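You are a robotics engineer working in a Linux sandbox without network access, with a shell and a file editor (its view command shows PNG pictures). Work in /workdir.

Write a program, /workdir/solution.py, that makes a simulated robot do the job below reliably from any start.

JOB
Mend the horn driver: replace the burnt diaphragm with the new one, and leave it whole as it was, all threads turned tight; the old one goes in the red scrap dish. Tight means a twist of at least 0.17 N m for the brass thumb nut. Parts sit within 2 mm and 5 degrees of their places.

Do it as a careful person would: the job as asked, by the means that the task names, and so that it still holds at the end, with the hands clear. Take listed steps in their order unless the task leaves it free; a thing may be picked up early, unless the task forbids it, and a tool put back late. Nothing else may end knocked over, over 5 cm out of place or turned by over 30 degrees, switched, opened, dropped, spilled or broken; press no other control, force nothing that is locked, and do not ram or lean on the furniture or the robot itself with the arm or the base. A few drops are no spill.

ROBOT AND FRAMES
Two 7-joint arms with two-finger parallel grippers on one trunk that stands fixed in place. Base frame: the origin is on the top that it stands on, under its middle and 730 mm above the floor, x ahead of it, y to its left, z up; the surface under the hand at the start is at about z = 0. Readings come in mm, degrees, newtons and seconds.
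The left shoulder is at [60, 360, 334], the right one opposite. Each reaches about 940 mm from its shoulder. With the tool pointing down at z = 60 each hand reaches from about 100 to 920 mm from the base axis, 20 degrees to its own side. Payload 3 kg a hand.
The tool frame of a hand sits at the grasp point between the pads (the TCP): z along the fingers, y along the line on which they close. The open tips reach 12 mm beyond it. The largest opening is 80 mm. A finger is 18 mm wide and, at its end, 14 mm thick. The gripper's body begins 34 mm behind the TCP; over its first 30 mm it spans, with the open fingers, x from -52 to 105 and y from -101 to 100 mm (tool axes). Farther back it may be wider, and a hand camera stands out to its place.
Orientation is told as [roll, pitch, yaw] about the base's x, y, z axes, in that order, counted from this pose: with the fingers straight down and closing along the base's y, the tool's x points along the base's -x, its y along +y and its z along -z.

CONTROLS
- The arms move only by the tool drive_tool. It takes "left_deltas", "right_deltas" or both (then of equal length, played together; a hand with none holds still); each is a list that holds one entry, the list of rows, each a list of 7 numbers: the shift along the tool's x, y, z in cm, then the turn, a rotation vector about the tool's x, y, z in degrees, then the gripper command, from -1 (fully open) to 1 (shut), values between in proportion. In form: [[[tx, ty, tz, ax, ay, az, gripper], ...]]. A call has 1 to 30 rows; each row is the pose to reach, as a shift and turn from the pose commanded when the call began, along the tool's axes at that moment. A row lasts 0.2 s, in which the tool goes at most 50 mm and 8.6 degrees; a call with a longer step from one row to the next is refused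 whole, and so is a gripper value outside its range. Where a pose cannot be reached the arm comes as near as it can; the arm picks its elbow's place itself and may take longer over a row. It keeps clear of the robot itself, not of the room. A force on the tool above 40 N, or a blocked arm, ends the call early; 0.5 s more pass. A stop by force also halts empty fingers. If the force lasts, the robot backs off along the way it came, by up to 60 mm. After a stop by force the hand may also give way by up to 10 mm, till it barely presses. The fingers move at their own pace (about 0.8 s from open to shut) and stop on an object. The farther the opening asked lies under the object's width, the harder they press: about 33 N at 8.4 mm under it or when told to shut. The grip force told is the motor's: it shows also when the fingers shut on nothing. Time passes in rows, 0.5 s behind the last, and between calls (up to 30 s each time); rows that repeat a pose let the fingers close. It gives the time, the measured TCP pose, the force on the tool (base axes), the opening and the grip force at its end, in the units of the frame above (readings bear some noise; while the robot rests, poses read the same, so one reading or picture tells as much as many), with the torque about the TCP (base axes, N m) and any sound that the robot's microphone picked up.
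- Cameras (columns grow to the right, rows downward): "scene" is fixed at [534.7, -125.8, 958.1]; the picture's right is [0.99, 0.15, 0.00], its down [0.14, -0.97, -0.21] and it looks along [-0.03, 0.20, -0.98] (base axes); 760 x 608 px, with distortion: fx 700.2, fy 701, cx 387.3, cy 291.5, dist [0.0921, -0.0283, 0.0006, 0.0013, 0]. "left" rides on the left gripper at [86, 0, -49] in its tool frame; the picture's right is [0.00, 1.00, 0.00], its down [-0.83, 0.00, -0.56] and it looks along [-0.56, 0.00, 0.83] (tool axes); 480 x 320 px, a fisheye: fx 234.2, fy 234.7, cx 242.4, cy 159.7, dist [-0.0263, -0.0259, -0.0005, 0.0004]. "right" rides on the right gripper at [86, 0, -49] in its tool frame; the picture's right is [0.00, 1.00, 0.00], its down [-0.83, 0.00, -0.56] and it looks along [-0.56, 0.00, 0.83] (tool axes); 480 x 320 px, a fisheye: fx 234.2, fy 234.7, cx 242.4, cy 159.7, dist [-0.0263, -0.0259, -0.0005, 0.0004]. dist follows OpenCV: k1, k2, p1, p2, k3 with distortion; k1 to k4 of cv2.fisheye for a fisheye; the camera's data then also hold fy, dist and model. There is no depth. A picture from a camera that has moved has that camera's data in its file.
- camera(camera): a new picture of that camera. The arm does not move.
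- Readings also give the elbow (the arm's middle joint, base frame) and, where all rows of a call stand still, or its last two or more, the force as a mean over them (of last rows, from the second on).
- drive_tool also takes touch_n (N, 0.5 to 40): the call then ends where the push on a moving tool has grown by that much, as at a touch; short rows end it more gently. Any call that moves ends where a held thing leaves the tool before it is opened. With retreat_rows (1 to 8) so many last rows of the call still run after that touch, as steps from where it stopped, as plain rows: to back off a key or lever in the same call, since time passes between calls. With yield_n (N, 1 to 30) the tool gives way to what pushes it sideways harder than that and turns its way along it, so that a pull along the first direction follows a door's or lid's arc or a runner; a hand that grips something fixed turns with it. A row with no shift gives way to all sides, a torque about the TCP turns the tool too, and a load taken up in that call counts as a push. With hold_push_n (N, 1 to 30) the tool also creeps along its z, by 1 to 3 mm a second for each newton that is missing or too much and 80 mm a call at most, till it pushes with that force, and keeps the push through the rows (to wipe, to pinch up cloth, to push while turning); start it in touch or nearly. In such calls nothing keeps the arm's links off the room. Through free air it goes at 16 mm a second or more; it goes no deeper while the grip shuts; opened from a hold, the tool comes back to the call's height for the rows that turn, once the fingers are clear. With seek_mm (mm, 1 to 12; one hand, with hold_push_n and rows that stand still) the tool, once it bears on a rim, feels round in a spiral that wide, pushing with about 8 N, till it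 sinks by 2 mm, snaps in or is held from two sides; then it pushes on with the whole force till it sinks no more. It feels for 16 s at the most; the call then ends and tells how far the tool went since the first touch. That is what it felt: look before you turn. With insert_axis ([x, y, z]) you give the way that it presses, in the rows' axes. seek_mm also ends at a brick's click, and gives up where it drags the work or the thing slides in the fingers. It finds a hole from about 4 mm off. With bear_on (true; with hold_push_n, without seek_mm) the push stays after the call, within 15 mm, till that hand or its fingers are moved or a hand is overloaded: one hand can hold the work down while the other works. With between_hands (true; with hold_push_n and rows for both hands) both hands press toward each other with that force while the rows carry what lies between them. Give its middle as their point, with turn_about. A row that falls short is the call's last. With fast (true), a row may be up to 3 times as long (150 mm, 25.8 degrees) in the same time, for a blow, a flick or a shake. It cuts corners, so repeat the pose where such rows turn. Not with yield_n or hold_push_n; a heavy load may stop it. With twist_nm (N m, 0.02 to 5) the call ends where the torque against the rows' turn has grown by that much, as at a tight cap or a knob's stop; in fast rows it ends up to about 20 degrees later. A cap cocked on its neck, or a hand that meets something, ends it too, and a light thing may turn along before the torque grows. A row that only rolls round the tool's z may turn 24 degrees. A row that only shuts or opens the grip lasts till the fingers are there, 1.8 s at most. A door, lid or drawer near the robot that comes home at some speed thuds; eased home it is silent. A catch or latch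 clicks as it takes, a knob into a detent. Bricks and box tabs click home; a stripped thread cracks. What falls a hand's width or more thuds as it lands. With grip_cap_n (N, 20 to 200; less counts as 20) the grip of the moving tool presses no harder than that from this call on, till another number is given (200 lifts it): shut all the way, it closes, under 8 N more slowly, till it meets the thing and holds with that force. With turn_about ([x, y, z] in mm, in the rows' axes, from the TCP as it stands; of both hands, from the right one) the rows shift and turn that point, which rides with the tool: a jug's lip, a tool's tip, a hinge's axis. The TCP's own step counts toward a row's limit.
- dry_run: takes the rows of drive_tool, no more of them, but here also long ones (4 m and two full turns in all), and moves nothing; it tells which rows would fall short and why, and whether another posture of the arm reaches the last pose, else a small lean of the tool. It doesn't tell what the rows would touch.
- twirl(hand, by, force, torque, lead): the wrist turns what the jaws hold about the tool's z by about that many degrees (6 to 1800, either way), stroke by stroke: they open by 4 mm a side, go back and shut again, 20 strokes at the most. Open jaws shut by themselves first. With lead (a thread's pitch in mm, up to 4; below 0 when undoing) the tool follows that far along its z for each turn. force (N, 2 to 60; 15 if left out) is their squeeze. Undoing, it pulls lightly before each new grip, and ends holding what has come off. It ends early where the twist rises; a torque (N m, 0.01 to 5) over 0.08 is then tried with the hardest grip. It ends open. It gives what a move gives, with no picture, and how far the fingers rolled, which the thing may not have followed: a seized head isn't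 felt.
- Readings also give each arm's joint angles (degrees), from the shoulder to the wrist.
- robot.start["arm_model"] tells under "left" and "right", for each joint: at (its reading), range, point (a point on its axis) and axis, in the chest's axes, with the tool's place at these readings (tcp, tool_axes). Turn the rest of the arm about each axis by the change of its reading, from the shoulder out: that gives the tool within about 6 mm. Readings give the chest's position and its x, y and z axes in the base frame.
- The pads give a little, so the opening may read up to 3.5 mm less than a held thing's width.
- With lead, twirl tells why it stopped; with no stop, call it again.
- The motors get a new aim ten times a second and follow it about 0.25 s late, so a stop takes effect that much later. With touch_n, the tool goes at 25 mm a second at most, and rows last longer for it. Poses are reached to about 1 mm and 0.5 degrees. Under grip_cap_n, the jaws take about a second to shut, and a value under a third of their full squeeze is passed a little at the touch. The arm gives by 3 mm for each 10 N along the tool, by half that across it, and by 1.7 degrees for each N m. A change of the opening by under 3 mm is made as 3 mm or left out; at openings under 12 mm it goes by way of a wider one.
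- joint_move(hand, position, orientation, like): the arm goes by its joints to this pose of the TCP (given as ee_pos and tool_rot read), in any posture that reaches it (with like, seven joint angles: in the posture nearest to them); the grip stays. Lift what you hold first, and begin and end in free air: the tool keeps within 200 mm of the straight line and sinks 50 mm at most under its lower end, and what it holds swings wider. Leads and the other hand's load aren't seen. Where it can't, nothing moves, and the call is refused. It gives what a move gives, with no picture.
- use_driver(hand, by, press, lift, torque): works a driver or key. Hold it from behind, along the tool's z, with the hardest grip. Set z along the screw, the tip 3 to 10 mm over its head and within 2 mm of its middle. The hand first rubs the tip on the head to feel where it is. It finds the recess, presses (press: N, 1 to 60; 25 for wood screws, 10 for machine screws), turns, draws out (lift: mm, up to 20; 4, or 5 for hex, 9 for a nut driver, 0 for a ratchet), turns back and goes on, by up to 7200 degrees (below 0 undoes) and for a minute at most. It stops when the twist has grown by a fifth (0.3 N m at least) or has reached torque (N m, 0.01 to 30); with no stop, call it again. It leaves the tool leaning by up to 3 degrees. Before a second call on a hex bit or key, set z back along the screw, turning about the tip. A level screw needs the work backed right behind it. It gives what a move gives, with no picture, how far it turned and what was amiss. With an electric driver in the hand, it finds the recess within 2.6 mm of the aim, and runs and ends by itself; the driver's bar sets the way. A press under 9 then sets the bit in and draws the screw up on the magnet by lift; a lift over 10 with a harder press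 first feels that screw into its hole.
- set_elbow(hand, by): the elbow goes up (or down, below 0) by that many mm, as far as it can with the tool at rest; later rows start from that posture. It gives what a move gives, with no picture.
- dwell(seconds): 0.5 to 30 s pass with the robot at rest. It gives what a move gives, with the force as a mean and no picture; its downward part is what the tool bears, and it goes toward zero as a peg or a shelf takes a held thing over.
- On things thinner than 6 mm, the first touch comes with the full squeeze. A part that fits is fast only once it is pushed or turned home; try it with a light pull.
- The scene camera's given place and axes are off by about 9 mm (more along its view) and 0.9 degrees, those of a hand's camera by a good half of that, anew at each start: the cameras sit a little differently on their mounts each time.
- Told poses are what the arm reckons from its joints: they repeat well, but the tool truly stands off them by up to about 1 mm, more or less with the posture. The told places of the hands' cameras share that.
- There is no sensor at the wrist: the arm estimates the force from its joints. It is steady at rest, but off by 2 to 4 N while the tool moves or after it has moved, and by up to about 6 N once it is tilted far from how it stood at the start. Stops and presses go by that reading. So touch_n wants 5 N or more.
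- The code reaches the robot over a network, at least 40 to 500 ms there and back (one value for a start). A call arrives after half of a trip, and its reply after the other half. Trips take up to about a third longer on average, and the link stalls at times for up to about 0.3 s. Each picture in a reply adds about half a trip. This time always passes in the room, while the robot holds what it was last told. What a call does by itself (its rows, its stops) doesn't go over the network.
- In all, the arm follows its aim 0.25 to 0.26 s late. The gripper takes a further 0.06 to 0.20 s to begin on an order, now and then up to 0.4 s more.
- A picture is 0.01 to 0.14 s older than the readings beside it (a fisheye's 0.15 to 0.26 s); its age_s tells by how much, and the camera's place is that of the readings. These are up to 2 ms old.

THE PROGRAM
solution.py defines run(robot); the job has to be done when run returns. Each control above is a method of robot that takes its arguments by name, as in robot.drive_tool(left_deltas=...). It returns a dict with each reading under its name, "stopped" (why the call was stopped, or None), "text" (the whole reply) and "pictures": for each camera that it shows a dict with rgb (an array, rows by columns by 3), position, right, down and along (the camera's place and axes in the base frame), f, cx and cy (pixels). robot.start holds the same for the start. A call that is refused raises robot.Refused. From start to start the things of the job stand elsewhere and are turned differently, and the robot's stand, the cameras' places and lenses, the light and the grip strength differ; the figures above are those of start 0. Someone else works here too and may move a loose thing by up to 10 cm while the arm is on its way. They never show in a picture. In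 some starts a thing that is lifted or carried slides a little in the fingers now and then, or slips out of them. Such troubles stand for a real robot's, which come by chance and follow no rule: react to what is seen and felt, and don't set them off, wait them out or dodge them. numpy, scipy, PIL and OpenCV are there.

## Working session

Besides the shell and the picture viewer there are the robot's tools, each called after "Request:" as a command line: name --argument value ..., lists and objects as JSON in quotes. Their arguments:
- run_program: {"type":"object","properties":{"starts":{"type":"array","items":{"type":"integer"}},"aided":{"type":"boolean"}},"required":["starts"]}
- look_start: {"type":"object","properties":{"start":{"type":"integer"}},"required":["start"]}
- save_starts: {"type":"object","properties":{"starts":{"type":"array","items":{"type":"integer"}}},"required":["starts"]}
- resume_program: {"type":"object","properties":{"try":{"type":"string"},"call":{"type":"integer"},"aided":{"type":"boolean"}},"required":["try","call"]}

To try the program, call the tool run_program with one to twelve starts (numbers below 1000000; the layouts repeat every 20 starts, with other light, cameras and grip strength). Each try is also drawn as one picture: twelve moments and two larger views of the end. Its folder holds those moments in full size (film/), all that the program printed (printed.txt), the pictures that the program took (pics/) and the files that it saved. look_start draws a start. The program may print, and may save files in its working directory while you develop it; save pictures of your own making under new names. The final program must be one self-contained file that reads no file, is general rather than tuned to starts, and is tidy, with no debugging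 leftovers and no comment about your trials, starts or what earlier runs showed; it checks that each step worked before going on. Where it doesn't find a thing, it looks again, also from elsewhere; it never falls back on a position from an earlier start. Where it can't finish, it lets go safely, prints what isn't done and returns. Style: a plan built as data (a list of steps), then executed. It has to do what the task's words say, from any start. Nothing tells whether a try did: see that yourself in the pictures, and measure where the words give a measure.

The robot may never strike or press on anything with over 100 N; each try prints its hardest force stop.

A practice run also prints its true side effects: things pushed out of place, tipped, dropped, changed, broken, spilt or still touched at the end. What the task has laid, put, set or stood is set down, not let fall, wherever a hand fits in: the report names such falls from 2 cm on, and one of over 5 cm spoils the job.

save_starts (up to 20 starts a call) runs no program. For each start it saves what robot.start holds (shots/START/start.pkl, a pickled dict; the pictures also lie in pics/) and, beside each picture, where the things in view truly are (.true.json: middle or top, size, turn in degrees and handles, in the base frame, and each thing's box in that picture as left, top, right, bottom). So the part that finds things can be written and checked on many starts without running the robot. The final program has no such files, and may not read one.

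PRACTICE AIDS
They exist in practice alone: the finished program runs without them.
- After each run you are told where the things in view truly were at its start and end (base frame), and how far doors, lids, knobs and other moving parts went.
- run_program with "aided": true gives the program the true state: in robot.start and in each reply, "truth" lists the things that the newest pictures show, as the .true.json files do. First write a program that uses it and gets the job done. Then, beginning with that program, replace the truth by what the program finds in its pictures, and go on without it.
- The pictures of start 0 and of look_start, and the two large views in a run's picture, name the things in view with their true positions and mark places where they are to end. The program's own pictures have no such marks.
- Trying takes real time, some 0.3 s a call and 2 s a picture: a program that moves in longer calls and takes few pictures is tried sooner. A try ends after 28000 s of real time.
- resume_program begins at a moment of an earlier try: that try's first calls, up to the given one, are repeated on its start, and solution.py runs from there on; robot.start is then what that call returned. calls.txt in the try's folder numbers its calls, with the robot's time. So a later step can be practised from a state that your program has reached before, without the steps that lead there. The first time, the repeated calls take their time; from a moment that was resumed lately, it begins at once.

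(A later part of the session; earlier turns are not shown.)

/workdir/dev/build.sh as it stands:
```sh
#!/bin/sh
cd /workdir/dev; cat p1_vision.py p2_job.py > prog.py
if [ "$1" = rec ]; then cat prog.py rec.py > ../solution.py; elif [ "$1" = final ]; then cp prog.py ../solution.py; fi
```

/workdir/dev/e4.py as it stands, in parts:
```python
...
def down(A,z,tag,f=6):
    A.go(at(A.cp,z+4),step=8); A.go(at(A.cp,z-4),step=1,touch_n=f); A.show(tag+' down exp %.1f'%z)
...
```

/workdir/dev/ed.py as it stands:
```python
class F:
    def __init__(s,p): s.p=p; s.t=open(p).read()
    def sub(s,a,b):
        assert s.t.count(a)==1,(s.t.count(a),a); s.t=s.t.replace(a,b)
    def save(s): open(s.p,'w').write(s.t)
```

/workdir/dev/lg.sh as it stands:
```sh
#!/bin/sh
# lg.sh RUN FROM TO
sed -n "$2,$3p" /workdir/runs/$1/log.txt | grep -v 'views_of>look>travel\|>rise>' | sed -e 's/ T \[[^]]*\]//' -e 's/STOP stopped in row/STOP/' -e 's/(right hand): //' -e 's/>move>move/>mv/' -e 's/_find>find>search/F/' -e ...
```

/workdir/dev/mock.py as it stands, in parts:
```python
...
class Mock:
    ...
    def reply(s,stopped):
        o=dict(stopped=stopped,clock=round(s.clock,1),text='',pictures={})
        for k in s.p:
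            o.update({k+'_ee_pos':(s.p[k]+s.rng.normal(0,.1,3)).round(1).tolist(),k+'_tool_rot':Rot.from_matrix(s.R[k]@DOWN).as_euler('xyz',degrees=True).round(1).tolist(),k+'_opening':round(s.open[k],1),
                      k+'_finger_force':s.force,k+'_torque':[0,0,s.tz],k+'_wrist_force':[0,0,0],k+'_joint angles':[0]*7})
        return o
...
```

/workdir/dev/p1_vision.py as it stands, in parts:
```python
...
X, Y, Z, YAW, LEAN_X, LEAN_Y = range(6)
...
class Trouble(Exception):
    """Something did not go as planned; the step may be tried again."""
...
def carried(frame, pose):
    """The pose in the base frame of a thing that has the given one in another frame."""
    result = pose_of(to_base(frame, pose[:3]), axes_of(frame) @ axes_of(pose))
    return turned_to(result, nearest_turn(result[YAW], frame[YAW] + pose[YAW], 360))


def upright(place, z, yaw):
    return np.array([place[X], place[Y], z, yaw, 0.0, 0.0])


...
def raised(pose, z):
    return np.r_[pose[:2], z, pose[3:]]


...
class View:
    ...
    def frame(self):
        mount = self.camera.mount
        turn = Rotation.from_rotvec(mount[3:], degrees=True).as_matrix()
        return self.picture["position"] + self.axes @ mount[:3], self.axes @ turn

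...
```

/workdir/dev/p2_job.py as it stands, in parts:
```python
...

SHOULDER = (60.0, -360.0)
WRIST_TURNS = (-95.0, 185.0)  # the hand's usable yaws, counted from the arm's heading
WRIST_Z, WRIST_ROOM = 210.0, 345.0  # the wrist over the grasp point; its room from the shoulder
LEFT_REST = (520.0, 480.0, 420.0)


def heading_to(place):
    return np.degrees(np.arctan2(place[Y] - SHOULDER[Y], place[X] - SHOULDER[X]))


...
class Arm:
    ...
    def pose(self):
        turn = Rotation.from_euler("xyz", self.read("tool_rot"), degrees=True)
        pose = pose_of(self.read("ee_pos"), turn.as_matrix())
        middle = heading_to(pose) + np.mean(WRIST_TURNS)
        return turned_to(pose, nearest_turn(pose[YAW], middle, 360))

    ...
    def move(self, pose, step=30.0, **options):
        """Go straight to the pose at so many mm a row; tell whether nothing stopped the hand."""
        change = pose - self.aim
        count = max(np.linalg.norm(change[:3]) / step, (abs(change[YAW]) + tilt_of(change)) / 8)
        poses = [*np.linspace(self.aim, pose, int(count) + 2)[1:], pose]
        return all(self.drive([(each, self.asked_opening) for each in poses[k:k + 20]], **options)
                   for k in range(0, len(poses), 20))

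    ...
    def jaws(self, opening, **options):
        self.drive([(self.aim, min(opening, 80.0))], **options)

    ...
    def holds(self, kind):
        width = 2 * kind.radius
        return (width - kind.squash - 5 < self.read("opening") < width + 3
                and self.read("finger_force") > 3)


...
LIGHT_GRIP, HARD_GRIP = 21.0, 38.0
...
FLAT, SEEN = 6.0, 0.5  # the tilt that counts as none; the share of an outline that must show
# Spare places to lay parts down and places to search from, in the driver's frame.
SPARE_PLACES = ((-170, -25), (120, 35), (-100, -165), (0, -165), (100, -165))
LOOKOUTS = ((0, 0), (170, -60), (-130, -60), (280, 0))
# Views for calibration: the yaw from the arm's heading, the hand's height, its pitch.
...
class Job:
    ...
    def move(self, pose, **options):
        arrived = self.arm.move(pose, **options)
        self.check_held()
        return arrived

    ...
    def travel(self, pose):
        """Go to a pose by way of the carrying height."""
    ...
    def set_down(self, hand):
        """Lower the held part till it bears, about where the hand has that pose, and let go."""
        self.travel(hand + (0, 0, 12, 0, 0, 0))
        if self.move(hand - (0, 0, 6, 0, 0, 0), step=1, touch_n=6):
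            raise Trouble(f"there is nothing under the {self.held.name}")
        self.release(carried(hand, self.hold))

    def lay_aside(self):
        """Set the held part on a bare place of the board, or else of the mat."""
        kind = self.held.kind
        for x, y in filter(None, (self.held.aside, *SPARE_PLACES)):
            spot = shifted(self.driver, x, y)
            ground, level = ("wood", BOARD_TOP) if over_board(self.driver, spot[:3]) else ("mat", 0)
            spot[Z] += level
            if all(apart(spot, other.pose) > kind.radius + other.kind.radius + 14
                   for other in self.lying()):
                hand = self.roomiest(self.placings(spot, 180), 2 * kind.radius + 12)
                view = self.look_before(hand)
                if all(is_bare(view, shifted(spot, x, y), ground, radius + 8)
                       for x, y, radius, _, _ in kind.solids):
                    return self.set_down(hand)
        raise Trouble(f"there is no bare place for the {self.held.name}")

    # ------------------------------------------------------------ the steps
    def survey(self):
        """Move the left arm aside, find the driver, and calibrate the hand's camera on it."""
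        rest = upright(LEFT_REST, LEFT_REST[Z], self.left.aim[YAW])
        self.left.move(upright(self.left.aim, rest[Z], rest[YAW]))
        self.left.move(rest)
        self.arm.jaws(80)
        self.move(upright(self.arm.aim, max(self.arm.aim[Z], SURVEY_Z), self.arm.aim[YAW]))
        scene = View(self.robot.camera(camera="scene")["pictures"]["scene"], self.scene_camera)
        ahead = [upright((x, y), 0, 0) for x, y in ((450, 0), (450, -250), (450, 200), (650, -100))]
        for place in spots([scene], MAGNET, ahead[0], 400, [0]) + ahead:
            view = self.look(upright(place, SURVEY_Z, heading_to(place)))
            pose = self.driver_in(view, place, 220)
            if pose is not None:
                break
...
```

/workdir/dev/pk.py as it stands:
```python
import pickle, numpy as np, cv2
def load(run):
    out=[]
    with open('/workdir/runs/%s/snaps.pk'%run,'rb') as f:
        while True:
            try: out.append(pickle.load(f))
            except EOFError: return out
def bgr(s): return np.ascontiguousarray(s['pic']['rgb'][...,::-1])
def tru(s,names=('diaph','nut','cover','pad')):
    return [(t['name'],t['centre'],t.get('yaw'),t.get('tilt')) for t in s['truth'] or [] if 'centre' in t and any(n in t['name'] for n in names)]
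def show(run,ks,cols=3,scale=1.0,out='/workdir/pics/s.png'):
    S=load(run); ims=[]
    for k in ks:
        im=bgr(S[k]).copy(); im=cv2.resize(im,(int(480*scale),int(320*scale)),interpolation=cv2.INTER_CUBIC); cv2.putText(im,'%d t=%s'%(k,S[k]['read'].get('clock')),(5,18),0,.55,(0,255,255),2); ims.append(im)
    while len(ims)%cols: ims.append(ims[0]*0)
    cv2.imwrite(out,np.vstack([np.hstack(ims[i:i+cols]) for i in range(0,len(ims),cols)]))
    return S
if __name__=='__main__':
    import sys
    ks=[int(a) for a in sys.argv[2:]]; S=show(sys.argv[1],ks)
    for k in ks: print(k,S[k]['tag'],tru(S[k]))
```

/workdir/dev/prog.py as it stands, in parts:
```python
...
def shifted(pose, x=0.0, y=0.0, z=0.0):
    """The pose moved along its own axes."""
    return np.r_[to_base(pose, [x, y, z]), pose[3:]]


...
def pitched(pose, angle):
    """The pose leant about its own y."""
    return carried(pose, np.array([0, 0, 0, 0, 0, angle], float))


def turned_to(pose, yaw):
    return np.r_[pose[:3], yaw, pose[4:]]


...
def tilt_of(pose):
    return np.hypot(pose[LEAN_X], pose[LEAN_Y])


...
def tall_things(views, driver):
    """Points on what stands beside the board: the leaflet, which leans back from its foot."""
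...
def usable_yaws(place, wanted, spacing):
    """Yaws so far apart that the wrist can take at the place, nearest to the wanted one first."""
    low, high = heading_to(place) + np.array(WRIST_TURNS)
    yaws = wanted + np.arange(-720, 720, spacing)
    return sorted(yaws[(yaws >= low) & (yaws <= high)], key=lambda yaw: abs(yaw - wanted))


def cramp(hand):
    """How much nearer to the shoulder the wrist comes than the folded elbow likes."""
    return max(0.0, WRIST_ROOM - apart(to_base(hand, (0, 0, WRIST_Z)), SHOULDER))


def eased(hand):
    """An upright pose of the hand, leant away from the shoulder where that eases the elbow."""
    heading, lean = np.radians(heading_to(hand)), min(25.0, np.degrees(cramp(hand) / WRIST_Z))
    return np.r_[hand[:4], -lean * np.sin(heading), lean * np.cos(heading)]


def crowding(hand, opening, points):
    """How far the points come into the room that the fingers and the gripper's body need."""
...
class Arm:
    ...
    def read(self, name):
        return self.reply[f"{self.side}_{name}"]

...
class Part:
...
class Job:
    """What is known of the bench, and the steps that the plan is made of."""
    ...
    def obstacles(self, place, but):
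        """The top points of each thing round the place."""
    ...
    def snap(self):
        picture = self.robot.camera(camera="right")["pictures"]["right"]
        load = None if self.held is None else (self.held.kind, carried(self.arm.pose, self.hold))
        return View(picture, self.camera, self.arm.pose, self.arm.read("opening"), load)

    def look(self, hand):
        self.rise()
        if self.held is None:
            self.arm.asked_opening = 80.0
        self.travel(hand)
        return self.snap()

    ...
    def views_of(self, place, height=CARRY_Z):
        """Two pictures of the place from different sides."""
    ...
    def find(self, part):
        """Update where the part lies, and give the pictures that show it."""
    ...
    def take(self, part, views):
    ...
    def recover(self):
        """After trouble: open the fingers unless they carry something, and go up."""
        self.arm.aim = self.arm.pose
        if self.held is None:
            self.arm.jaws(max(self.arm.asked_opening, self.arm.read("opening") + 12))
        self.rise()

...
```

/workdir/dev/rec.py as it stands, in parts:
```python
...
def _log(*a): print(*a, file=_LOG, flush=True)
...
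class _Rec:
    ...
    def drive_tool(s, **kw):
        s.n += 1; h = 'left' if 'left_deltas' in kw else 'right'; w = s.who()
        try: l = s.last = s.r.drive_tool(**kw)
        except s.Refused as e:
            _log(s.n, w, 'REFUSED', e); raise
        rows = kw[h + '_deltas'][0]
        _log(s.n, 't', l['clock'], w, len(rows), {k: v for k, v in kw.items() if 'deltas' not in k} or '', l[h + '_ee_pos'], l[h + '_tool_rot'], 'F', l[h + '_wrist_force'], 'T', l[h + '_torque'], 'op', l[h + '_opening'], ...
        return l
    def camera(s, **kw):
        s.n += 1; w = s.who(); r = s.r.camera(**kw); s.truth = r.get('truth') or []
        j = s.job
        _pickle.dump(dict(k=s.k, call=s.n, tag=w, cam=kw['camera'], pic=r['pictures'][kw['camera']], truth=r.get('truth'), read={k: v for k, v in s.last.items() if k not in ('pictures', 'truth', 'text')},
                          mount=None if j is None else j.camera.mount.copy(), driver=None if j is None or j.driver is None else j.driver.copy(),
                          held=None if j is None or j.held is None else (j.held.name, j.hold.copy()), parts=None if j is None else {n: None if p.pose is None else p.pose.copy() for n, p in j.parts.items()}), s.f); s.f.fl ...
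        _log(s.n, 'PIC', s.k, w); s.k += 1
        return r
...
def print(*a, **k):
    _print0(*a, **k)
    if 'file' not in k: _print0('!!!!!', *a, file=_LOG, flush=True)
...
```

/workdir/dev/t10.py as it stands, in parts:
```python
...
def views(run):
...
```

```bash
cd /workdir/dev; ./lg.sh 013_start57 119 146 | grep -v PIC | tail -19; python pk.py 013_start57 25 26 41 42 43 49 >/dev/null
```

```text
    DRIVER [417.5, 8.0, 0.8, 45.0, 0.0, 0.0] None mount [1.0, 3.5, 3.4, 0.2, 0.3, -0.0]
    FOUND s=0.98 c=1.00 felt pad [417.7, 7.5, 63.8, 45.0, 0.0, 0.0]
109 t 270.0 park>take>reach_for>travel>mv 2  [417.5, 6.9, 134.3] [0.3, 0.0, 44.8] F [2.3, 0.4, 1.1] op 60.0 0.0 j [25, 135, 8]  
110 t 271.9 park>take>reach_for>travel>mv 7 {t10} [418.0, 6.9, 107.0] [0.3, 0.0, 44.9] F [0.8, 0.1, 1.4] op 55.9 0.0 j [23, 135, 10]  
112 t 274.0 park>take>reach_for>mv 7 {t8} [418.0, 6.8, 84.6] [0.3, 0.0, 44.9] F [-0.3, 0.8, 0.2] op 55.9 0.2 j [21, 134, 12]  
113 t 275.8 park>take>reach_for>mv 6 {t6} [418.1, 7.3, 79.4] [0.3, 0.0, 44.9] F [-0.7, -0.6, 0.0] op 55.9 0.0 j [20, 134, 13]  
114 t 276.7 park>take>reach_for>settle>move 2  [417.1, 7.0, 79.3] [0.3, 0.0, 44.9] F [-0.6, -0.4, 0.3] op 55.9 0.1 j [20, 134, 13]  
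115 t 277.7 park>take>reach_for>settle>move 2  [418.1, 8.2, 79.4] [0.3, 0.0, 44.9] F [-0.7, -0.3, 0.4] op 55.9 0.0 j [20, 134, 13]  
    REACHED felt pad [417.6, 7.6, 63.8, 45.0, 0.0, 0.0]
116 t 280.0 park>take>jaws 1 {g21.0} [418.1, 8.4, 79.5] [0.3, 0.0, 44.9] F [-1.3, -0.9, 3.4] op 28.1 17.9 j [20, 134, 13]  
117 t 281.6 park>take>mv 5 {t15} [417.4, 8.3, 89.7] [0.3, 0.0, 44.9] F [0.8, -1.1, 0.1] op 27.7 19.4 j [21, 134, 12]  
119 t 284.5 park>lay_aside>look_before>look>travel>mv 5  [374.7, -77.4, 134.0] [0.4, 0.0, 44.9] F [0.5, -0.3, -0.5] op 27.7 18.9 j [26, 152, -3]  
121 t 285.7 park>lay_aside>set_down>travel>mv 3  [352.9, -98.8, 134.3] [0.4, 0.0, 44.9] F [-0.1, -0.4, 0.6] op 27.7 18.9 j [26, 158, -6]  
122 t 290.3 park>lay_aside>set_down>travel>mv 20 {t10} [353.5, -98.5, 37.2] [0.4, 0.0, 44.9] F [0.4, -0.9, 0.6] op 27.7 19.1 j [13, 154, 13]  
123 t 291.0 park>lay_aside>set_down>travel>mv 1 {t10} [353.4, -98.5, 37.2] [0.4, 0.0, 44.9] F [0.4, -0.8, 0.5] op 27.7 19.1 j [13, 154, 13]  
124 t 292.6 park>lay_aside>set_down>mv 20 {t6} [353.9, -99.0, 36.5] [0.4, 0.0, 44.9] F [0.7, -2.1, 1.8] op 27.7 18.9 j [12, 154, 13] STOP 4 touch
125 t 293.7 park>lay_aside>set_down>release>jaws 1  [353.1, -98.6, 36.2] [0.4, 0.0, 44.9] F [0.4, -1.5, 0.5] op 51.7 0.0 j [12, 154, 13]  
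126 t 295.2 park>lay_aside>set_down>release>mv 5  [353.2, -98.9, 60.0] [0.4, 0.0, 44.9] F [0.9, 0.5, 1.2] op 51.7 0.1 j [18, 156, 9]  
127 t 297.0 park>lay_aside>set_down>release>jaws 1 {g21.0} [353.2, -98.9, 59.8] [0.4, 0.0, 44.9] F [0.9, 0.6, 1.3] op 27.7 0.1 j [18, 156, 9]  
```

View /workdir/pics/s.png

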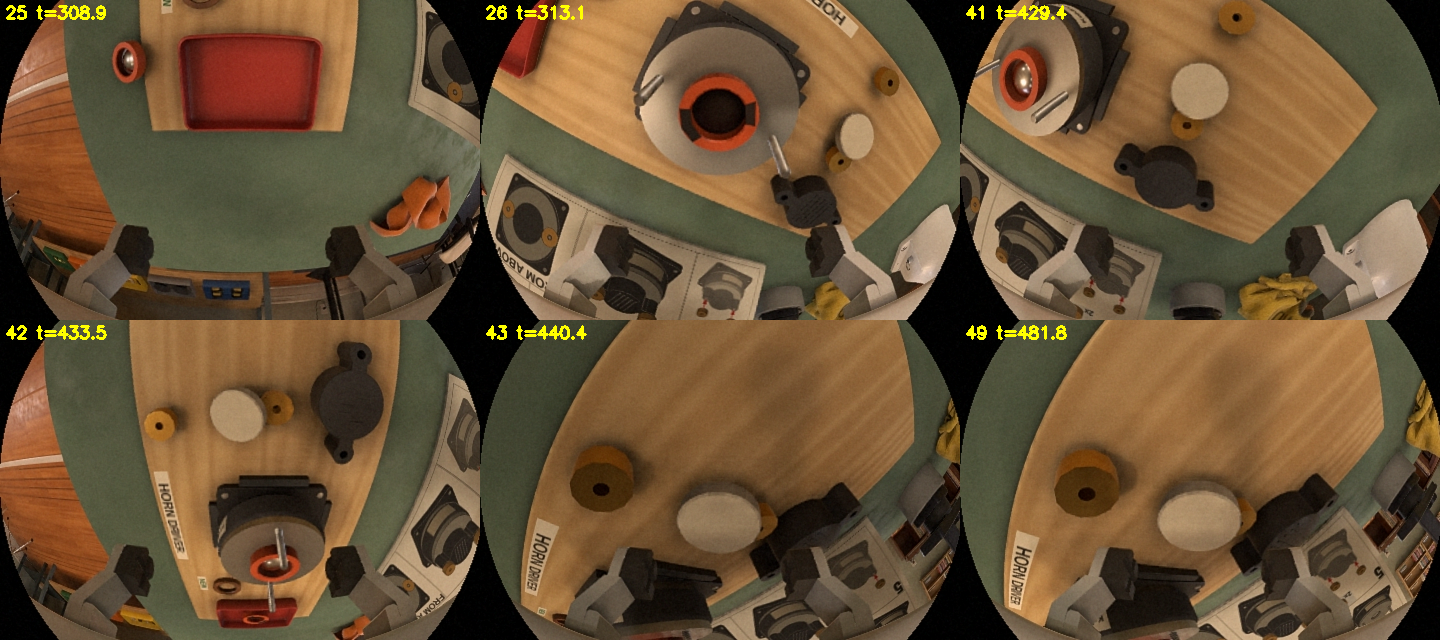

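```bash
cd /workdir/dev; n=$(grep -n 'slipped' ../runs/013_start58/log.txt | cut -d: -f1); ./lg.sh 013_start58 $((n-6)) $((n+32)) | grep -v PIC
```

```text
205 t 450.2 seat>take>reach_for>settle>move 2  [350.1, -104.2, 25.5] [0.1, -0.1, 45.2] F [0.6, -0.8, -0.1] op 58.0 0.0 j [13, 154, 22]  
    REACHED felt pad [349.8, -104.2, 9.6, 45.4, 0.0, 0.0]
206 t 452.0 seat>take>jaws 1 {g21.0} [350.1, -104.2, 25.5] [0.1, -0.2, 45.2] F [0.6, -0.7, 0.1] op 30.3 18.5 j [13, 154, 22]  
207 t 453.4 seat>take>mv 4 {t15} [350.5, -104.0, 33.6] [0.1, -0.2, 45.2] F [1.8, -0.7, -1.5] op 27.9 19.2 j [16, 154, 20]  
!!!!! seat felt pad: the felt pad slipped out of the fingers
210 t 458.4 recover>jaws 1  [366.2, -53.1, 134.7] [0.0, 0.3, 97.1] F [-2.2, 1.1, -0.6] op 29.2 0.0 j [37, 150, -48]  
    FOUND s=0.90 c=1.00 felt pad [362.7, -67.8, 9.6, 97.2, 0.0, 0.0]
215 t 467.7 seat>take>reach_for>travel>mv 6  [357.7, -76.2, 135.3] [0.2, -20.0, 60.1] F [0.3, 0.7, 0.0] op 56.6 0.0 j [40, 159, -71]  
216 t 471.9 seat>take>reach_for>travel>mv 18 {t10} [358.3, -75.9, 53.7] [0.2, -20.0, 60.1] F [2.2, 0.2, -1.1] op 56.6 0.1 j [11, 141, -138]  
218 t 474.1 seat>take>reach_for>mv 7 {t8} [361.7, -69.3, 33.2] [0.2, -20.0, 60.1] F [1.8, 1.2, -0.5] op 56.6 0.1 j [5, 138, -142]  
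219 t 475.7 seat>take>reach_for>mv 5 {t6} [363.0, -67.6, 27.0] [0.2, -20.0, 60.1] F [0.2, -0.5, -0.3] op 56.6 0.1 j [4, 137, -143]  
    REACHED felt pad [362.7, -67.8, 9.6, 97.2, 0.0, 0.0]
220 t 477.7 seat>take>jaws 1 {g21.0} [363.1, -67.6, 27.3] [0.2, -20.0, 60.1] F [0.0, -0.5, -0.1] op 28.9 16.9 j [4, 137, -143]  
221 t 479.1 seat>take>mv 4 {t15} [362.8, -67.9, 35.5] [0.2, -20.0, 60.1] F [-0.2, 0.5, -2.4] op 27.7 20.7 j [6, 138, -141]  
223 t 483.2 seat>lay_aside>look_before>look>travel>mv 6  [369.9, -77.2, 134.3] [0.9, -5.9, 49.4] F [0.3, 1.1, -1.0] op 27.7 20.2 j [28, 123, -172]  
!!!!! seat felt pad: the hand did not get where it was sent
224 t 484.0 seat>lay_aside>look_before>look>travel>mv 3  [370.0, -77.0, 133.2] [0.9, -5.9, 49.4] F [0.4, 1.5, -0.9] op 27.7 20.2 j [28, 123, -171]  
!!!!! seat felt pad: the hand did not get where it was sent
226 t 485.8 seat>lay_aside>look_before>look>travel>mv 3  [369.8, -78.3, 133.5] [0.9, -5.9, 48.9] F [0.4, 2.0, -1.9] op 27.7 19.9 j [28, 123, -171]  
!!!!! seat felt pad: the hand did not get where it was sent
228 t 487.6 seat>lay_aside>look_before>look>travel>mv 3  [369.0, -79.0, 133.8] [0.9, -5.9, 48.9] F [0.9, 2.3, -1.5] op 27.7 20.0 j [28, 123, -171]  
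!!!!! seat felt pad: the hand did not get where it was sent
230 t 489.4 let_go>lay_aside>look_before>look>travel>mv 3  [369.2, -79.7, 134.4] [0.8, -5.9, 48.4] F [1.1, 2.0, -2.3] op 27.7 20.4 j [28, 123, -170]  
231 t 494.0 let_go>move 20 {t6} [371.4, -76.1, 94.6] [0.9, -5.9, 48.4] F [0.3, 0.6, -0.7] op 27.7 20.4 j [32, 123, -160]  
232 t 498.6 let_go>move 20 {t6} [373.7, -73.0, 55.2] [0.9, -5.9, 48.4] F [-0.4, 0.4, 0.4] op 27.7 20.2 j [28, 123, -154]  
233 t 502.1 let_go>move 20 {t6} [374.8, -70.8, 29.9] [0.9, -5.9, 48.4] F [-1.5, 1.1, 0.2] op 27.7 20.4 j [26, 122, -151] STOP 15 touch
234 t 503.6 let_go>jaws 1  [374.8, -70.8, 30.0] [0.7, -5.6, 48.5] F [-0.9, 0.3, -0.1] op 80.1 0.0 j [26, 121, -151]  
235 t 506.1 let_go>move 9  [374.7, -71.2, 133.2] [0.6, -6.2, 48.5] F [0.1, -0.2, -0.3] op 80.1 0.1 j [26, 121, -171]  
```

```bash
cd /workdir/dev; n=$(grep -n 'near nut slipped' ../runs/013_start66/log.txt | cut -d: -f1); ./lg.sh 013_start66 $((n-4)) $((n+140)) 170 | grep  'FOUND\|!!!\|STOP\|stroke\|DRIVER\|PIC.*reach\|HOLD'
```

```text
    HOLD [-0.3, 0.0, -21.9, 0.0, -0.1, 0.3]
334 t 792.7 seat>travel>mv 4  [389.6, -19.9, 134.8] [0.4, -0.5, 45.2] F [-0.4, 1.0, 0.7] op 12.8 0.1 j [45, 143, 12] STOP 4 the held thing left the tool
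!!!!! seat near nut: the near nut slipped out of the fingers
    FOUND s=0.74 c=0.95 near nut [404.9, 6.1, 78.1, 45.2, -10.4, 4.3]
342 PIC 80 seat>take>reach_for>snap
344 t 813.3 seat>take>reach_for>mv 5 {t6} [405.7, 9.1, 92.1] [-1.6, 11.1, 60.1] F [-0.8, -0.1, 2.0] op 40.0 0.0 j [38, 127, 8] STOP 5 touch
    DRIVER [417.4, 7.7, 0.4, 45.0, 0.0, 0.0] None mount [4.6, 4.1, 15.7, -0.2, 0.1, 0.5]
    HOLD [0.4, 0.0, -15.4, 0.0, -0.1, 0.2]
360 t 841.9 seat>mv 14 {t6} [389.9, -20.4, 106.7] [0.2, 0.0, 44.9] F [-0.6, 0.5, 1.5] op 24.4 21.9 j [36, 142, 15] STOP 6 touch
361 t 845.5 seat>seek 2 {'hold_push_n': 8, 'seek_mm': 4} [389.9, -20.1, 92.4] [0.2, 0.0, 44.9] F [-1.3, 0.1, 1.7] op 24.1 20.8 j [33, 142, 17] STOP 2 it sank and bears ag
    FOUND s=0.70 c=0.94 near nut [389.9, -19.6, 75.9, 45.0, 0.0, 0.0]
!!!!! seat near nut: the near nut does not sit in its place
    FOUND s=0.68 c=0.93 near nut [390.0, -19.8, 76.0, 45.0, 0.0, 0.0]
377 PIC 88 seat>take>reach_for>snap
    DRIVER [417.2, 7.6, 0.4, 45.1, 0.0, 0.0] None mount [4.6, 4.1, 15.7, -0.2, 0.1, 0.5]
    HOLD [0.1, 0.0, -14.1, 0.0, 0.0, 0.2]
    FOUND s=0.68 c=0.95 near nut [390.0, -20.3, 76.1, 45.1, 0.0, 0.0]
!!!!! seat near nut: the near nut does not sit in its place
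    FOUND s=0.70 c=0.93 near nut [390.0, -20.5, 75.7, 45.1, 0.0, 0.0]
409 PIC 96 seat>take>reach_for>snap
411 t 947.4 seat>take>reach_for>mv 6 {t6} [390.3, -20.0, 91.2] [-0.1, -0.3, 15.3] F [-0.6, 1.3, 2.0] op 40.0 0.0 j [21, 142, 41] STOP 6 touch
    DRIVER [417.0, 7.9, 0.4, 44.9, 0.0, 0.0] None mount [4.6, 4.1, 15.7, -0.2, 0.1, 0.5]
    HOLD [0.4, 0.0, -15.7, 0.0, -0.1, -0.0]
    FOUND s=0.66 c=0.93 near nut [389.0, -19.5, 76.4, 44.8, 0.0, 0.0]
    FOUND s=0.68 c=0.93 near nut [389.2, -19.5, 76.1, 44.8, 0.0, 0.0]
    FOUND s=0.64 c=0.93 near nut [389.1, -19.4, 76.0, 44.8, 0.0, 0.0]
446 PIC 106 tighten>seat>take>reach_for>snap
```

```bash
cd /workdir/dev; n=$(grep -n 'fingers lost' ../runs/013_start66/log.txt | cut -d: -f1); ./lg.sh 013_start66 $((n-22)) $((n+8)) 190 | grep -v PIC; grep DRIVER ../runs/013_start66/log.txt | cut -c1-50 | tail -6; python - <<'E'
import pk,pickle
S=pk.load('013_start58')
for s in S[-9:]: print(s['k'],s['read']['right_ee_pos'],s['read']['right_tool_rot'],s['read']['right_joint angles'],s['read']['right_elbow'])
st=pickle.load(open('../shots/0/start.pkl','rb'))
for h in ('right','left'): print([ (j['at'],j['range']) for j in st['arm_model'][h]['joints']] if 'joints' in st['arm_model'][h] else st['arm_model'][h])
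E
python pk.py 013_start66 78 79 80 84 85 88 >/dev/null
```

```text
465 t 1056.3 tighten>seat>release>mv 5  [389.6, -19.7, 121.0] [-0.2, -0.5, 44.9] F [-1.2, 1.3, -0.6] op 36.8 0.1 j [18, 143, 6]  
466 t 1058.1 tighten>seat>release>jaws 1 {g21.0} [389.5, -19.7, 120.8] [-0.2, -0.5, 45.0] F [-1.1, 1.2, -0.6] op 11.9 0.1 j [18, 143, 6]  
    FOUND s=0.68 c=0.94 near nut [390.1, -20.1, 76.6, 44.9, 0.0, 0.0]
    FOUND s=0.64 c=0.93 near nut [389.7, -20.0, 75.8, 44.9, 0.0, 0.0]
476 t 1083.9 tighten>reach_for>travel>mv 13  [390.4, -20.0, 135.1] [0.4, -0.2, -45.2] F [0.2, 1.4, -0.9] op 40.0 0.0 j [8, 143, 93]  
477 t 1085.8 tighten>reach_for>travel>mv 5 {t10} [390.6, -19.8, 118.2] [0.3, -0.2, -45.1] F [-0.5, 0.7, 1.0] op 40.0 0.0 j [8, 143, 94]  
479 t 1088.6 tighten>reach_for>mv 7 {t8} [390.6, -19.6, 96.3] [0.3, -0.2, -45.1] F [-0.6, -0.2, 1.3] op 40.0 0.0 j [7, 142, 94]  
480 t 1090.6 tighten>reach_for>mv 6 {t6} [390.6, -19.4, 91.1] [0.4, -0.2, -45.1] F [-1.2, -0.1, 3.0] op 40.0 0.0 j [7, 142, 95]  
481 t 1091.8 tighten>reach_for>settle>move 2  [390.2, -19.9, 91.1] [0.5, -0.1, -45.1] F [0.5, 1.8, 4.1] op 40.3 1.4 j [7, 143, 95]  
482 t 1093.2 tighten>reach_for>settle>move 2  [389.6, -20.3, 91.0] [0.5, -0.2, -45.2] F [1.5, 1.2, 4.1] op 40.3 0.3 j [7, 143, 95]  
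    REACHED near nut [389.8, -20.0, 75.8, 44.9, 0.0, 0.0]
483 t 1101.0 tighten>stroke 26 {g21.0} [389.5, -20.6, 89.7] [0.1, 0.1, -49.6] F [-0.9, -0.1, 0.9] op 0.6 0.1 j [5, 143, 98]  
!!!!! tighten near nut: the fingers lost the near nut
484 t 1102.3 recover>jaws 1  [389.2, -20.3, 89.7] [0.2, 0.1, -49.2] F [-0.3, 0.2, 0.1] op 12.5 0.1 j [5, 143, 98]  
    FOUND s=0.64 c=0.91 near nut [361.0, 13.8, 75.8, 44.9, 0.0, 0.0]
    DRIVER [417.0, 7.9, 0.4, 44.9, 0.0, 0.0] None 
    DRIVER [417.1, 7.9, 0.4, 44.8, 0.0, 0.0] None 
    DRIVER [390.2, 39.8, 0.4, 42.1, 0.0, 0.0] None
    DRIVER [390.2, 39.8, 0.4, 42.1, 0.0, 0.0] None
    DRIVER [390.2, 39.5, 0.4, 42.1, 0.0, 0.0] None
    DRIVER [390.3, 39.6, 0.4, 42.1, 0.0, 0.0] None
38 [437.1, 28.8, 134.5] [-0.1, 0.2, 45.6] [25.8, 17.9, 19.7, 128.8, -10.6, 35.0, 7.7] [202.0, -261.2, 610.9]
39 [387.8, 14.4, 134.8] [0.1, 0.2, 165.6] [8.0, 14.4, 39.3, 137.6, -17.6, 32.3, -104.2] [191.8, -289.1, 623.8]
40 [437.3, 28.1, 135.3] [0.0, 0.2, 45.6] [26.8, 17.6, 18.6, 128.9, -9.7, 35.0, 7.0] [199.9, -260.1, 611.8]
41 [323.6, -93.8, 135.5] [0.2, 0.1, 165.4] [16.8, -6.5, 30.3, 160.8, 7.3, 25.1, -125.1] [82.1, -309.8, 655.9]
42 [373.0, -80.5, 135.4] [0.0, 0.1, 45.1] [8.7, 0.8, 32.8, 152.7, -1.0, 26.7, -2.7] [125.8, -304.9, 649.1]
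43 [349.6, -104.2, 53.5] [0.1, -0.1, 45.3] [13.1, 14.4, 22.1, 156.2, -26.9, 11.6, 15.7] [201.1, -294.8, 620.9]
44 [337.2, -45.2, 135.2] [0.0, 0.0, 165.3] [7.4, 0.9, 41.0, 152.8, -1.3, 26.6, -115.7] [120.2, -298.0, 648.9]
45 [387.5, -32.3, 134.5] [-0.1, -0.1, 45.4] [15.2, 7.5, 28.8, 144.6, -7.8, 28.9, 5.3] [159.0, -292.0, 638.2]
46 [358.3, -75.9, 53.7] [0.2, -20.0, 60.1] [40.4, 19.8, 10.9, 140.8, 128.4, -0.1, -138.4] [188.9, -229.1, 604.1]
{'at': [72.28, -18.51, -46.51, 135.34, -15.7, 58.53, 35.63], 'range': [[-164.0, 164.0], [-99.0, 99.0], [-164.0, 164.0], [6.0, 174.0], [-164.0, 164.0], [-33.0, 179.0], [-209.0, 119.0]], 'point': [[60.0, -360.0, 0.0], [60.0, -360.0, 0.0], [29.5, -455.5, 299.7], [102.9, -422.5, 317.7], [416.0, -225.8, 185.5], [416.0, -225.8, 185.5], [487.8, -174.5, 78.6]], 'axis': [[0.0, 0.0, 1.0], [-0.9525, 0.3044, 0.0], [-0.0966, -0.3023, 0.9483], [-0.4461, 0.8649, 0.2303], [0.6942, 0.4967, -0.5209], [-0.5823, 0.813, -0.0007], [0.0016, 0.0002, -1.0]], 'slides': [False, False, False, False, False, False, False], 'tcp': [487.9, -174.5, -21.4], 'tool_axes': [[-1.0, 0.0003, -0.0016], [0.0003, 1.0, 0.0002], [0.0016, 0.0002, -1.0]]}
{'at': [11.43, -8.52, 4.53, 128.83, 0.77, 59.68, 15.45], 'range': [[-164.0, 164.0], [-99.0, 99.0], [-164.0, 164.0], [6.0, 174.0], [-164.0, 164.0], [-33.0, 179.0], [-209.0, 119.0]], 'point': [[60.0, 360.0, 0.0], [60.0, 360.0, 0.0], [14.1, 369.3, 312.5], [92.5, 346.8, 324.7], [451.7, 245.9, 202.0], [451.7, 245.9, 202.0], [536.5, 222.4, 95.0]], 'axis': [[0.0, 0.0, -1.0], [0.1982, 0.9802, 0.0], [0.1453, -0.0294, -0.989], [0.2741, 0.9616, 0.0117], [-0.8317, 0.2309, 0.505], [0.2676, 0.9635, 0.0], [0.0002, -0.0001, 1.0]], 'slides': [False, False, False, False, False, False, False], 'tcp': [536.5, 222.4, -5.0], 'tool_axes': [[-1.0, 0.0012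, 0.0002], [0.0012, 1.0, 0.0001], [-0.0002, 0.0001, -1.0]]}
```

View /workdir/pics/s.png

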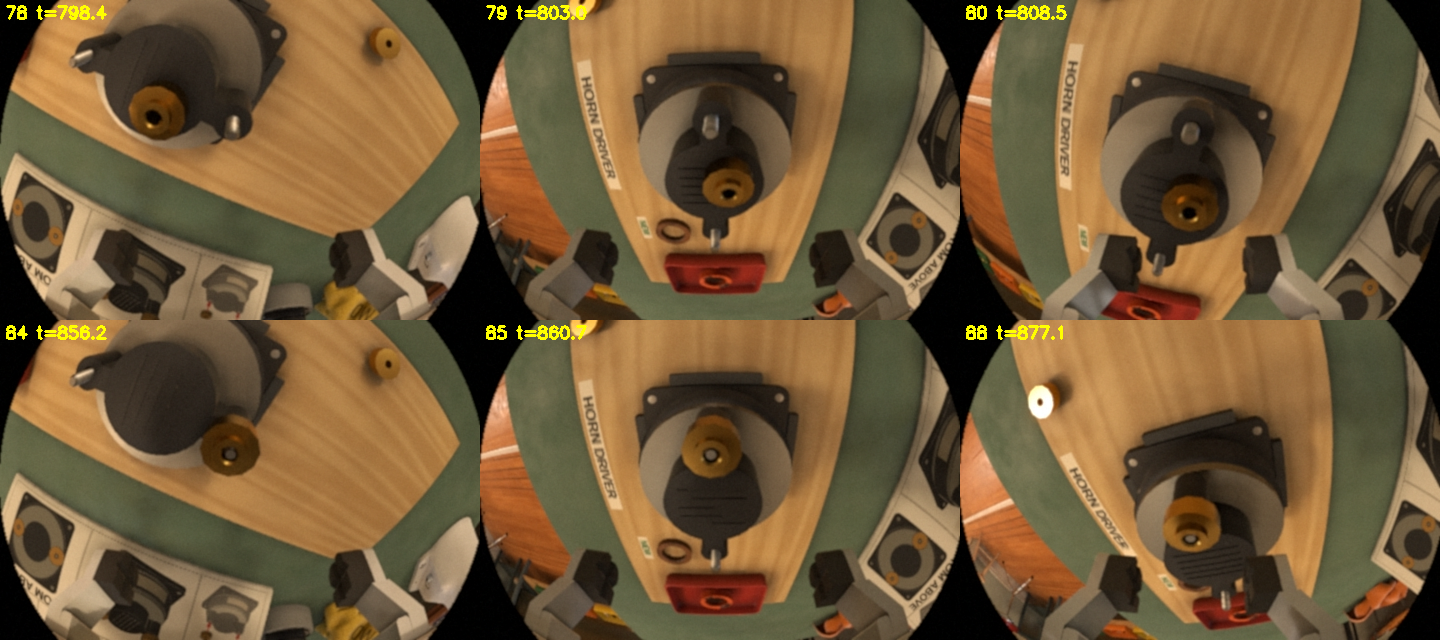

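```bash
cd /workdir/dev; cat > t38.py <<'E'
import t10,numpy as np,prog as G,pk
np.set_printoptions(precision=1,suppress=True,linewidth=170)
def job_at(S,V,k):
    s=S[k]; j=G.Job.__new__(G.Job); j.driver=s['driver']; j.dish=None; j.held=None
    K={'near nut':G.NUT,'far nut':G.NUT,'cover':G.COVER,'felt pad':G.PAD,'burnt diaphragm':G.DIAPHRAGM,'new diaphragm':G.DIAPHRAGM}
    j.parts={n:G.Part(n,K[n],pose=p) for n,p in s['parts'].items()}
    j.tall=G.tall_things([V[i] for i in range(2,7)],j.driver); return j
if __name__=='__main__':
  S,V=t10.views('013_start57'); j=job_at(S,V,43); part=j.parts['felt pad']; kind=part.kind
  print({n:p.pose for n,p in j.parts.items()})
  R=[]
  for pitch in (0,20,-20):
    for yaw in G.usable_yaws(part.pose,45,15):
        hand=G.pitched(G.shifted(G.turned_to(part.pose,yaw),z=kind.grip_z+abs(pitch)/10),pitch)
        c=[G.crowding(hand,56,p) for p in j.obstacles(hand,part)]
        R.append((sum(x*x for x in c)+(G.cramp(hand)/6)**2+abs(pitch),pitch,yaw,G.tilt_of(hand),np.array(c)))
  for r in sorted(R,key=lambda r:r[0])[:10]: print(round(r[0]),r[1],round(r[2]),round(r[3]),r[4])
  print([s['k'] for s in S if 'lay_aside' in s['tag']])
E
python t38.py; python pk.py 013_start57 19 20 23 > /dev/null
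```

```text
{'near nut': array([ 370.7, -164.2,    9.8,   45.2,   -0. ,    0. ]), 'far nut': array([ 402. , -137.4,    9.8,   44.8,   -0. ,    0. ]), 'cover': array([286.9, -52.7,   9.8,  45.2,  -0. ,  -0. ]), 'felt pad': array([352.6, -98.1,  14.5,  45. ,   9.9,  19. ]), 'burnt diaphragm': array([575.7, 158.5,  13.8,  45. ,   0. ,   0. ]), 'new diaphragm': array([417.7,   8.1,  49.8,  45. ,   0. ,   0. ])}
77 -20 30 20 [7.6 0.  0.  0.  0.  0.4 0.  0.  0. ]
86 0 90 21 [9.3 0.  0.  0.  0.  0.  0.  0.  0. ]
96 -20 45 24 [8.2 0.  0.  0.  0.8 2.7 0.  0.  0. ]
100 20 225 24 [8.2 0.  0.  2.  0.8 2.7 0.  0.  0. ]
102 20 75 26 [9.  0.  1.2 0.  0.  0.  0.  0.  0. ]
108 0 45 21 [10.   0.   0.   0.   0.   2.7  0.   0.   0. ]
112 0 75 21 [10.6  0.   0.   0.   0.   0.3  0.   0.   0. ]
113 0 30 21 [8.8 0.  1.4 5.5 0.  2.  0.  0.  0. ]
125 0 60 21 [10.7  0.   0.   0.   0.   3.3  0.   0.   0. ]
138 20 210 20 [7.6 0.  0.  7.8 0.  0.4 0.  0.  0. ]
[10, 14, 18, 22]
```

View /workdir/pics/s.png

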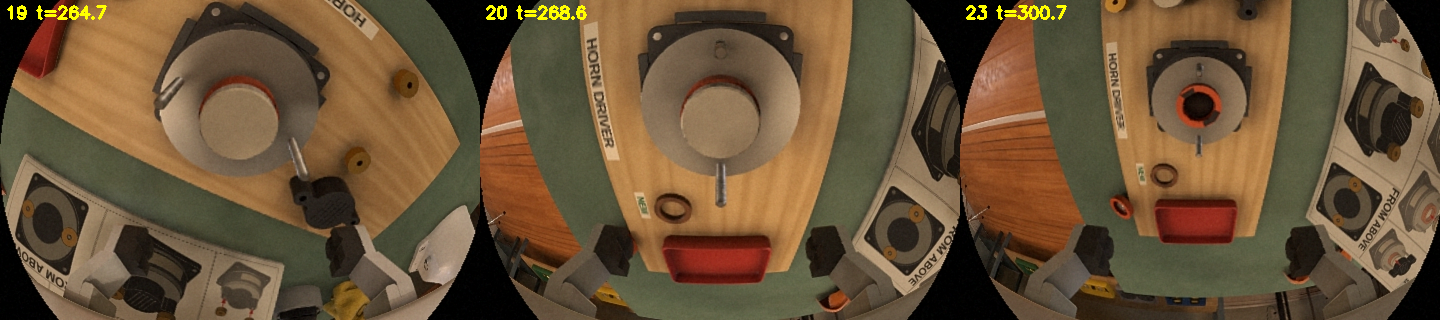

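```bash
cd /workdir/dev; cp p1_vision.py p1_v013.bak; cp p2_job.py p2_v013.bak; python - <<'E'
from ed import F
j=F('p2_job.py')
j.sub('''SHOULDER = (60.0, -360.0)
WRIST_TURNS = (-95.0, 185.0)  # the hand's usable yaws, counted from the arm's heading
''','''SHOULDER = (60.0, -360.0)     # the right one
WRIST_TURNS = (-95.0, 185.0)  # the right hand's usable yaws, counted from the arm's heading
''')
j.sub('''LEFT_REST = (520.0, 480.0, 420.0)
''','''LEFT_REST, RIGHT_REST = (520.0, 480.0, 420.0), (480.0, -480.0, 300.0)
''')
j.sub('''        middle = heading_to(pose) + np.mean(WRIST_TURNS)
''','''        middle = heading_to(pose) + np.mean(WRIST_TURNS) if self.side == "right" else 0
''')
j.sub('''    def lay_aside(self):
        """Set the held part on a bare place of the board, or else of the mat."""
        kind = self.held.kind
        for x, y in filter(None, (self.held.aside, *SPARE_PLACES)):
''','''    def bare_places(self, places):
        """Those of the places that a look shows to be bare, each with the hand's pose there."""
        kind = self.held.kind
        for x, y in places:
''')
j.sub('''                    return self.set_down(hand)
        raise Trouble(f"there is no bare place for the {self.held.name}")
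''','''                    yield spot, hand
        raise Trouble(f"there is no bare place for the {self.held.name}")

    def lay_aside(self):
        """Set the held part on a bare place of the board, or else of the mat."""
        places = filter(None, (self.held.aside, *BOARD_PLACES, *MAT_PLACES))
        self.set_down(next(self.bare_places(places))[1])

    def turn_over(self):
        """Pass the held part to the left hand, which takes its other side and sets it down."""
        part, left, kind = self.held, self.left, self.held.kind
        spot, _ = next(self.bare_places(MAT_PLACES))
        meeting = turned_to(shifted(self.driver, *MEETING_PLACE), 0)
        cross, opening = -45 if kind.shape.period else -90, 2 * kind.radius + 16
        self.travel(meeting)
        self.move(meeting + (0, 0, 0, 0, 90, 0))
        grasp = np.array([0, 0, kind.height - kind.grip_z, cross, 180, 0])
        hand = carried(carried(self.arm.pose, self.hold), grasp)
        left.asked_opening = opening
        try:
            near = shifted(hand, z=40)
            if not (left.move(raised(near, LEFT_REST[Z])) and left.move(near)):
                raise Trouble("the left hand did not get where it was sent")
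            left.move(hand, step=3, touch_n=12)
            left.jaws(0, grip_cap_n=LIGHT_GRIP)
            if not left.holds(kind):
                raise Trouble(f"the left hand did not get hold of the {part.name}")
            self.held, part.pose = None, spot
            self.arm.jaws(opening)
            self.move(shifted(self.arm.aim, z=40), step=8)
            self.move(upright(RIGHT_REST, RIGHT_REST[Z], 0))
            hand = shifted(turned_to(spot, spot[YAW] + cross), z=kind.grip_z)
            left.move(raised(hand, meeting[Z]))
            left.move(shifted(hand, z=14), step=5, touch_n=10)
            left.move(shifted(hand, z=-6), step=1, touch_n=6)
        finally:
            left.jaws(opening)
            left.move(shifted(left.aim, z=40), step=8)
            self.rest_left()

    def rest_left(self):
        self.left.move(raised(self.left.aim, LEFT_REST[Z]))
        self.left.move(upright(LEFT_REST, LEFT_REST[Z], 0))
''')
j.sub('''        rest = upright(LEFT_REST, LEFT_REST[Z], self.left.aim[YAW])
        self.left.move(upright(self.left.aim, rest[Z], rest[YAW]))
        self.left.move(rest)
''','''        self.rest_left()
''')
j.sub('''# Spare places to lay parts down and places to search from, in the driver's frame.
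SPARE_PLACES = ((-170, -25), (120, 35), (-100, -165), (0, -165), (100, -165))
''','''# In the driver's frame: places to lay parts down, to pass them on and to search from.
BOARD_PLACES, MAT_PLACES = ((-170, -25), (120, 35)), ((0, -170), (-100, -170), (100, -170))
MEETING_PLACE = (50, -150, 230)
''')
j.save()
E
./build.sh; grep -n '=====' ../runs/013_start61/log.txt; grep -A1 '===== seat new' ../runs/013_start61/log.txt | cut -c1-80; python - <<'E'
import pk
S=pk.load('013_start61')
s=[s for s in S if s['tag'].startswith('seat')][0]; print(s['k'],s['call'],s['mount'].tolist(),s['driver'].tolist(),s['parts'])
E
```

```text
1:===== survey real 0
20:===== unscrew near nut real 76
42:===== park near nut real 426
55:===== unscrew far nut real 495
79:===== park far nut real 865
92:===== park cover real 950
119:===== park felt pad real 1054
146:===== scrap burnt diaphragm real 1145
182:===== seat new diaphragm real 1279
223:===== seat felt pad real 1429
264:===== centre felt pad real 1578
272:===== seat cover real 1598
312:===== seat near nut real 1782
350:===== tighten near nut real 1967
385:===== seat far nut real 2435
423:===== tighten far nut real 2591
456:===== inspect burnt diaphragm real 2996
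===== seat new diaphragm real 1279
159 t 387.0 seat>_find>find>search>likely_places>look>travel>move>move 10  [418.
32 160 [-8.947636013865205, -4.557821787164307, -13.641132224035672, -0.18134522602428443, 0.4880435391605427, 0.25957450337638893] [418.02912993567037, 6.673985031113932, -0.15437962500354638, 44.8938993668328, 0.0, 0.0] {'near nut': array([ 369.73154925, -165.28341492,    8.84562037,   44.92498614,
         -0.        ,    0.        ]), 'far nut': array([ 402.7176909 , -138.03820593,    8.84562037,   44.97497953,
         -0.        ,    0.        ]), 'cover': array([ 2.86811991e+02, -5.29495987e+01,  8.84562037e+00,  4.48777520e+01,
       -7.97415235e-16, -2.32725774e-13]), 'felt pad': array([ 3.52577534e+02, -1.00509490e+02,  8.84562037e+00,  4.48405212e+01,
        3.28207467e-13, -3.30003083e-13]), 'burnt diaphragm': array([577.03793589, 151.39802612,  14.77691662,  45.        ,
       -29.81678548,  -3.52377494]), 'new diaphragm': None}
```

```bash
cd /workdir/dev; cat > mkexp.py <<'E'
# mkexp.py RUN K scenario.py : solution.py = program + recorder + state of snap K + scenario(job)
import sys,pk,t10,prog as G,numpy as np
run,k,sc=sys.argv[1],int(sys.argv[2]),sys.argv[3]
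S,V=t10.views(run); s=S[k]
tall=G.tall_things([V[i] for i in range(2,7)],s['driver'])
L=lambda p:None if p is None else np.round(p,3).tolist()
src=open('prog.py').read()+open('rec.py').read()+'''
def _restore(robot):
    job=Job(robot); robot.job=job
    job.camera.mount=np.array(%r); job.driver=np.array(%r); job.tall=np.array(%r).reshape(-1,3)
    job.camera.mat=np.array(%r)
    for n,p in %r.items(): job.parts[n].pose=None if p is None else np.array(p)
    return job
'''%(L(s['mount']),L(s['driver']),np.round(tall).tolist(),L(V[k].camera.mat),{n:L(p) for n,p in s['parts'].items()})+open(sc).read()+'''
def run(robot):
    try: scenario(_restore(_Rec(robot)))
    except Exception: _log(_tb.format_exc()); raise
'''
open('../solution.py','w').write(src); print('call of snap',s['call'])
E
cat > x1.py <<'E'
def scenario(job):
    for name in ('near nut','felt pad','cover','new diaphragm'):
        part=job.parts[name]; _log('=====',name)
        try:
            job.take(part,job.find(part)); job.turn_over()
            job.views_of(part.pose)
            job.look(eased(upright(part.pose,230,45)))
            job.travel(shifted(part.pose,z=part.kind.grip_z+28)); job.snap()
        except (Trouble,job.robot.Refused) as e:
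            print(name,e); job.recover()
        _log(job.left.reply.get('left_joint angles'))
E
python - <<'E'
from ed import F
j=F('p2_job.py'); j.sub("MAT_PLACES = ((-170, -25), (120, 35)), ((0, -170), (-100, -170), (100, -170))","MAT_PLACES = ((-170, -25), (120, 35)), ((0, -170), (-100, -170), (100, -170))"); j.save()
j=F('rec.py'); j.sub("'j', [round(l[h + '_joint angles'][i]) for i in (2, 3, 6)]","'j', [round(l[h + '_joint angles'][i]) for i in (3, 4, 5, 6)]"); j.save()
E
sed -i '1a\    global MAT_PLACES\n    MAT_PLACES=MAT_PLACES+((0,-250),(-100,-250),(100,-250))' x1.py; python mkexp.py 013_start61 32 x1.py
```

```text
call of snap 160
```

Request:
resume_program --try "013_start61" --call 158 --aided true

```text
start 61: the program ran to its end; ended at 647 s after 125 calls; force stops 0; side effects: none; picture: runs/014_start61/film.png
truly, at the start (base frame, mm): new diaphragm middle [605.0, -13.0, 9.0], turned 69.0 degrees; driver cover middle [417.0, 7.0, 67.0], turned 45.0 degrees; brass thumb nut middle [390.0, -21.0, 86.0], turned 45.0 degrees; brass thumb nut middle [445.0, 35.0, 86.0], turned 45.0 degrees; red scrap dish top [575.0, 158.0, 13.0], turned 45.0 degrees; red scrap dish middle [575.0, 158.0, 20.0], turned 45.0 degrees; horn driver leaflet middle [272.0, 269.0, 133.0], turned 52.0 degrees; horn driver magnet middle [417.0, 7.0, 51.0], turned 45.0 degrees; driver repair board middle [421.0, 3.0, 8.0], turned 45.0 degrees; orange cloth middle [492.0, 518.0, 19.0], its own corners [[582.0, 475.0, 1.0], [563.0, 558.0, 1.0], [448.0, 513.0, 23.0], [507.0, 464.0, 1.0]], 22% lying open
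truly, at the end (base frame, mm): 
cover there is no bare place for the cover
new diaphragm the cover slipped out of the fingers
```

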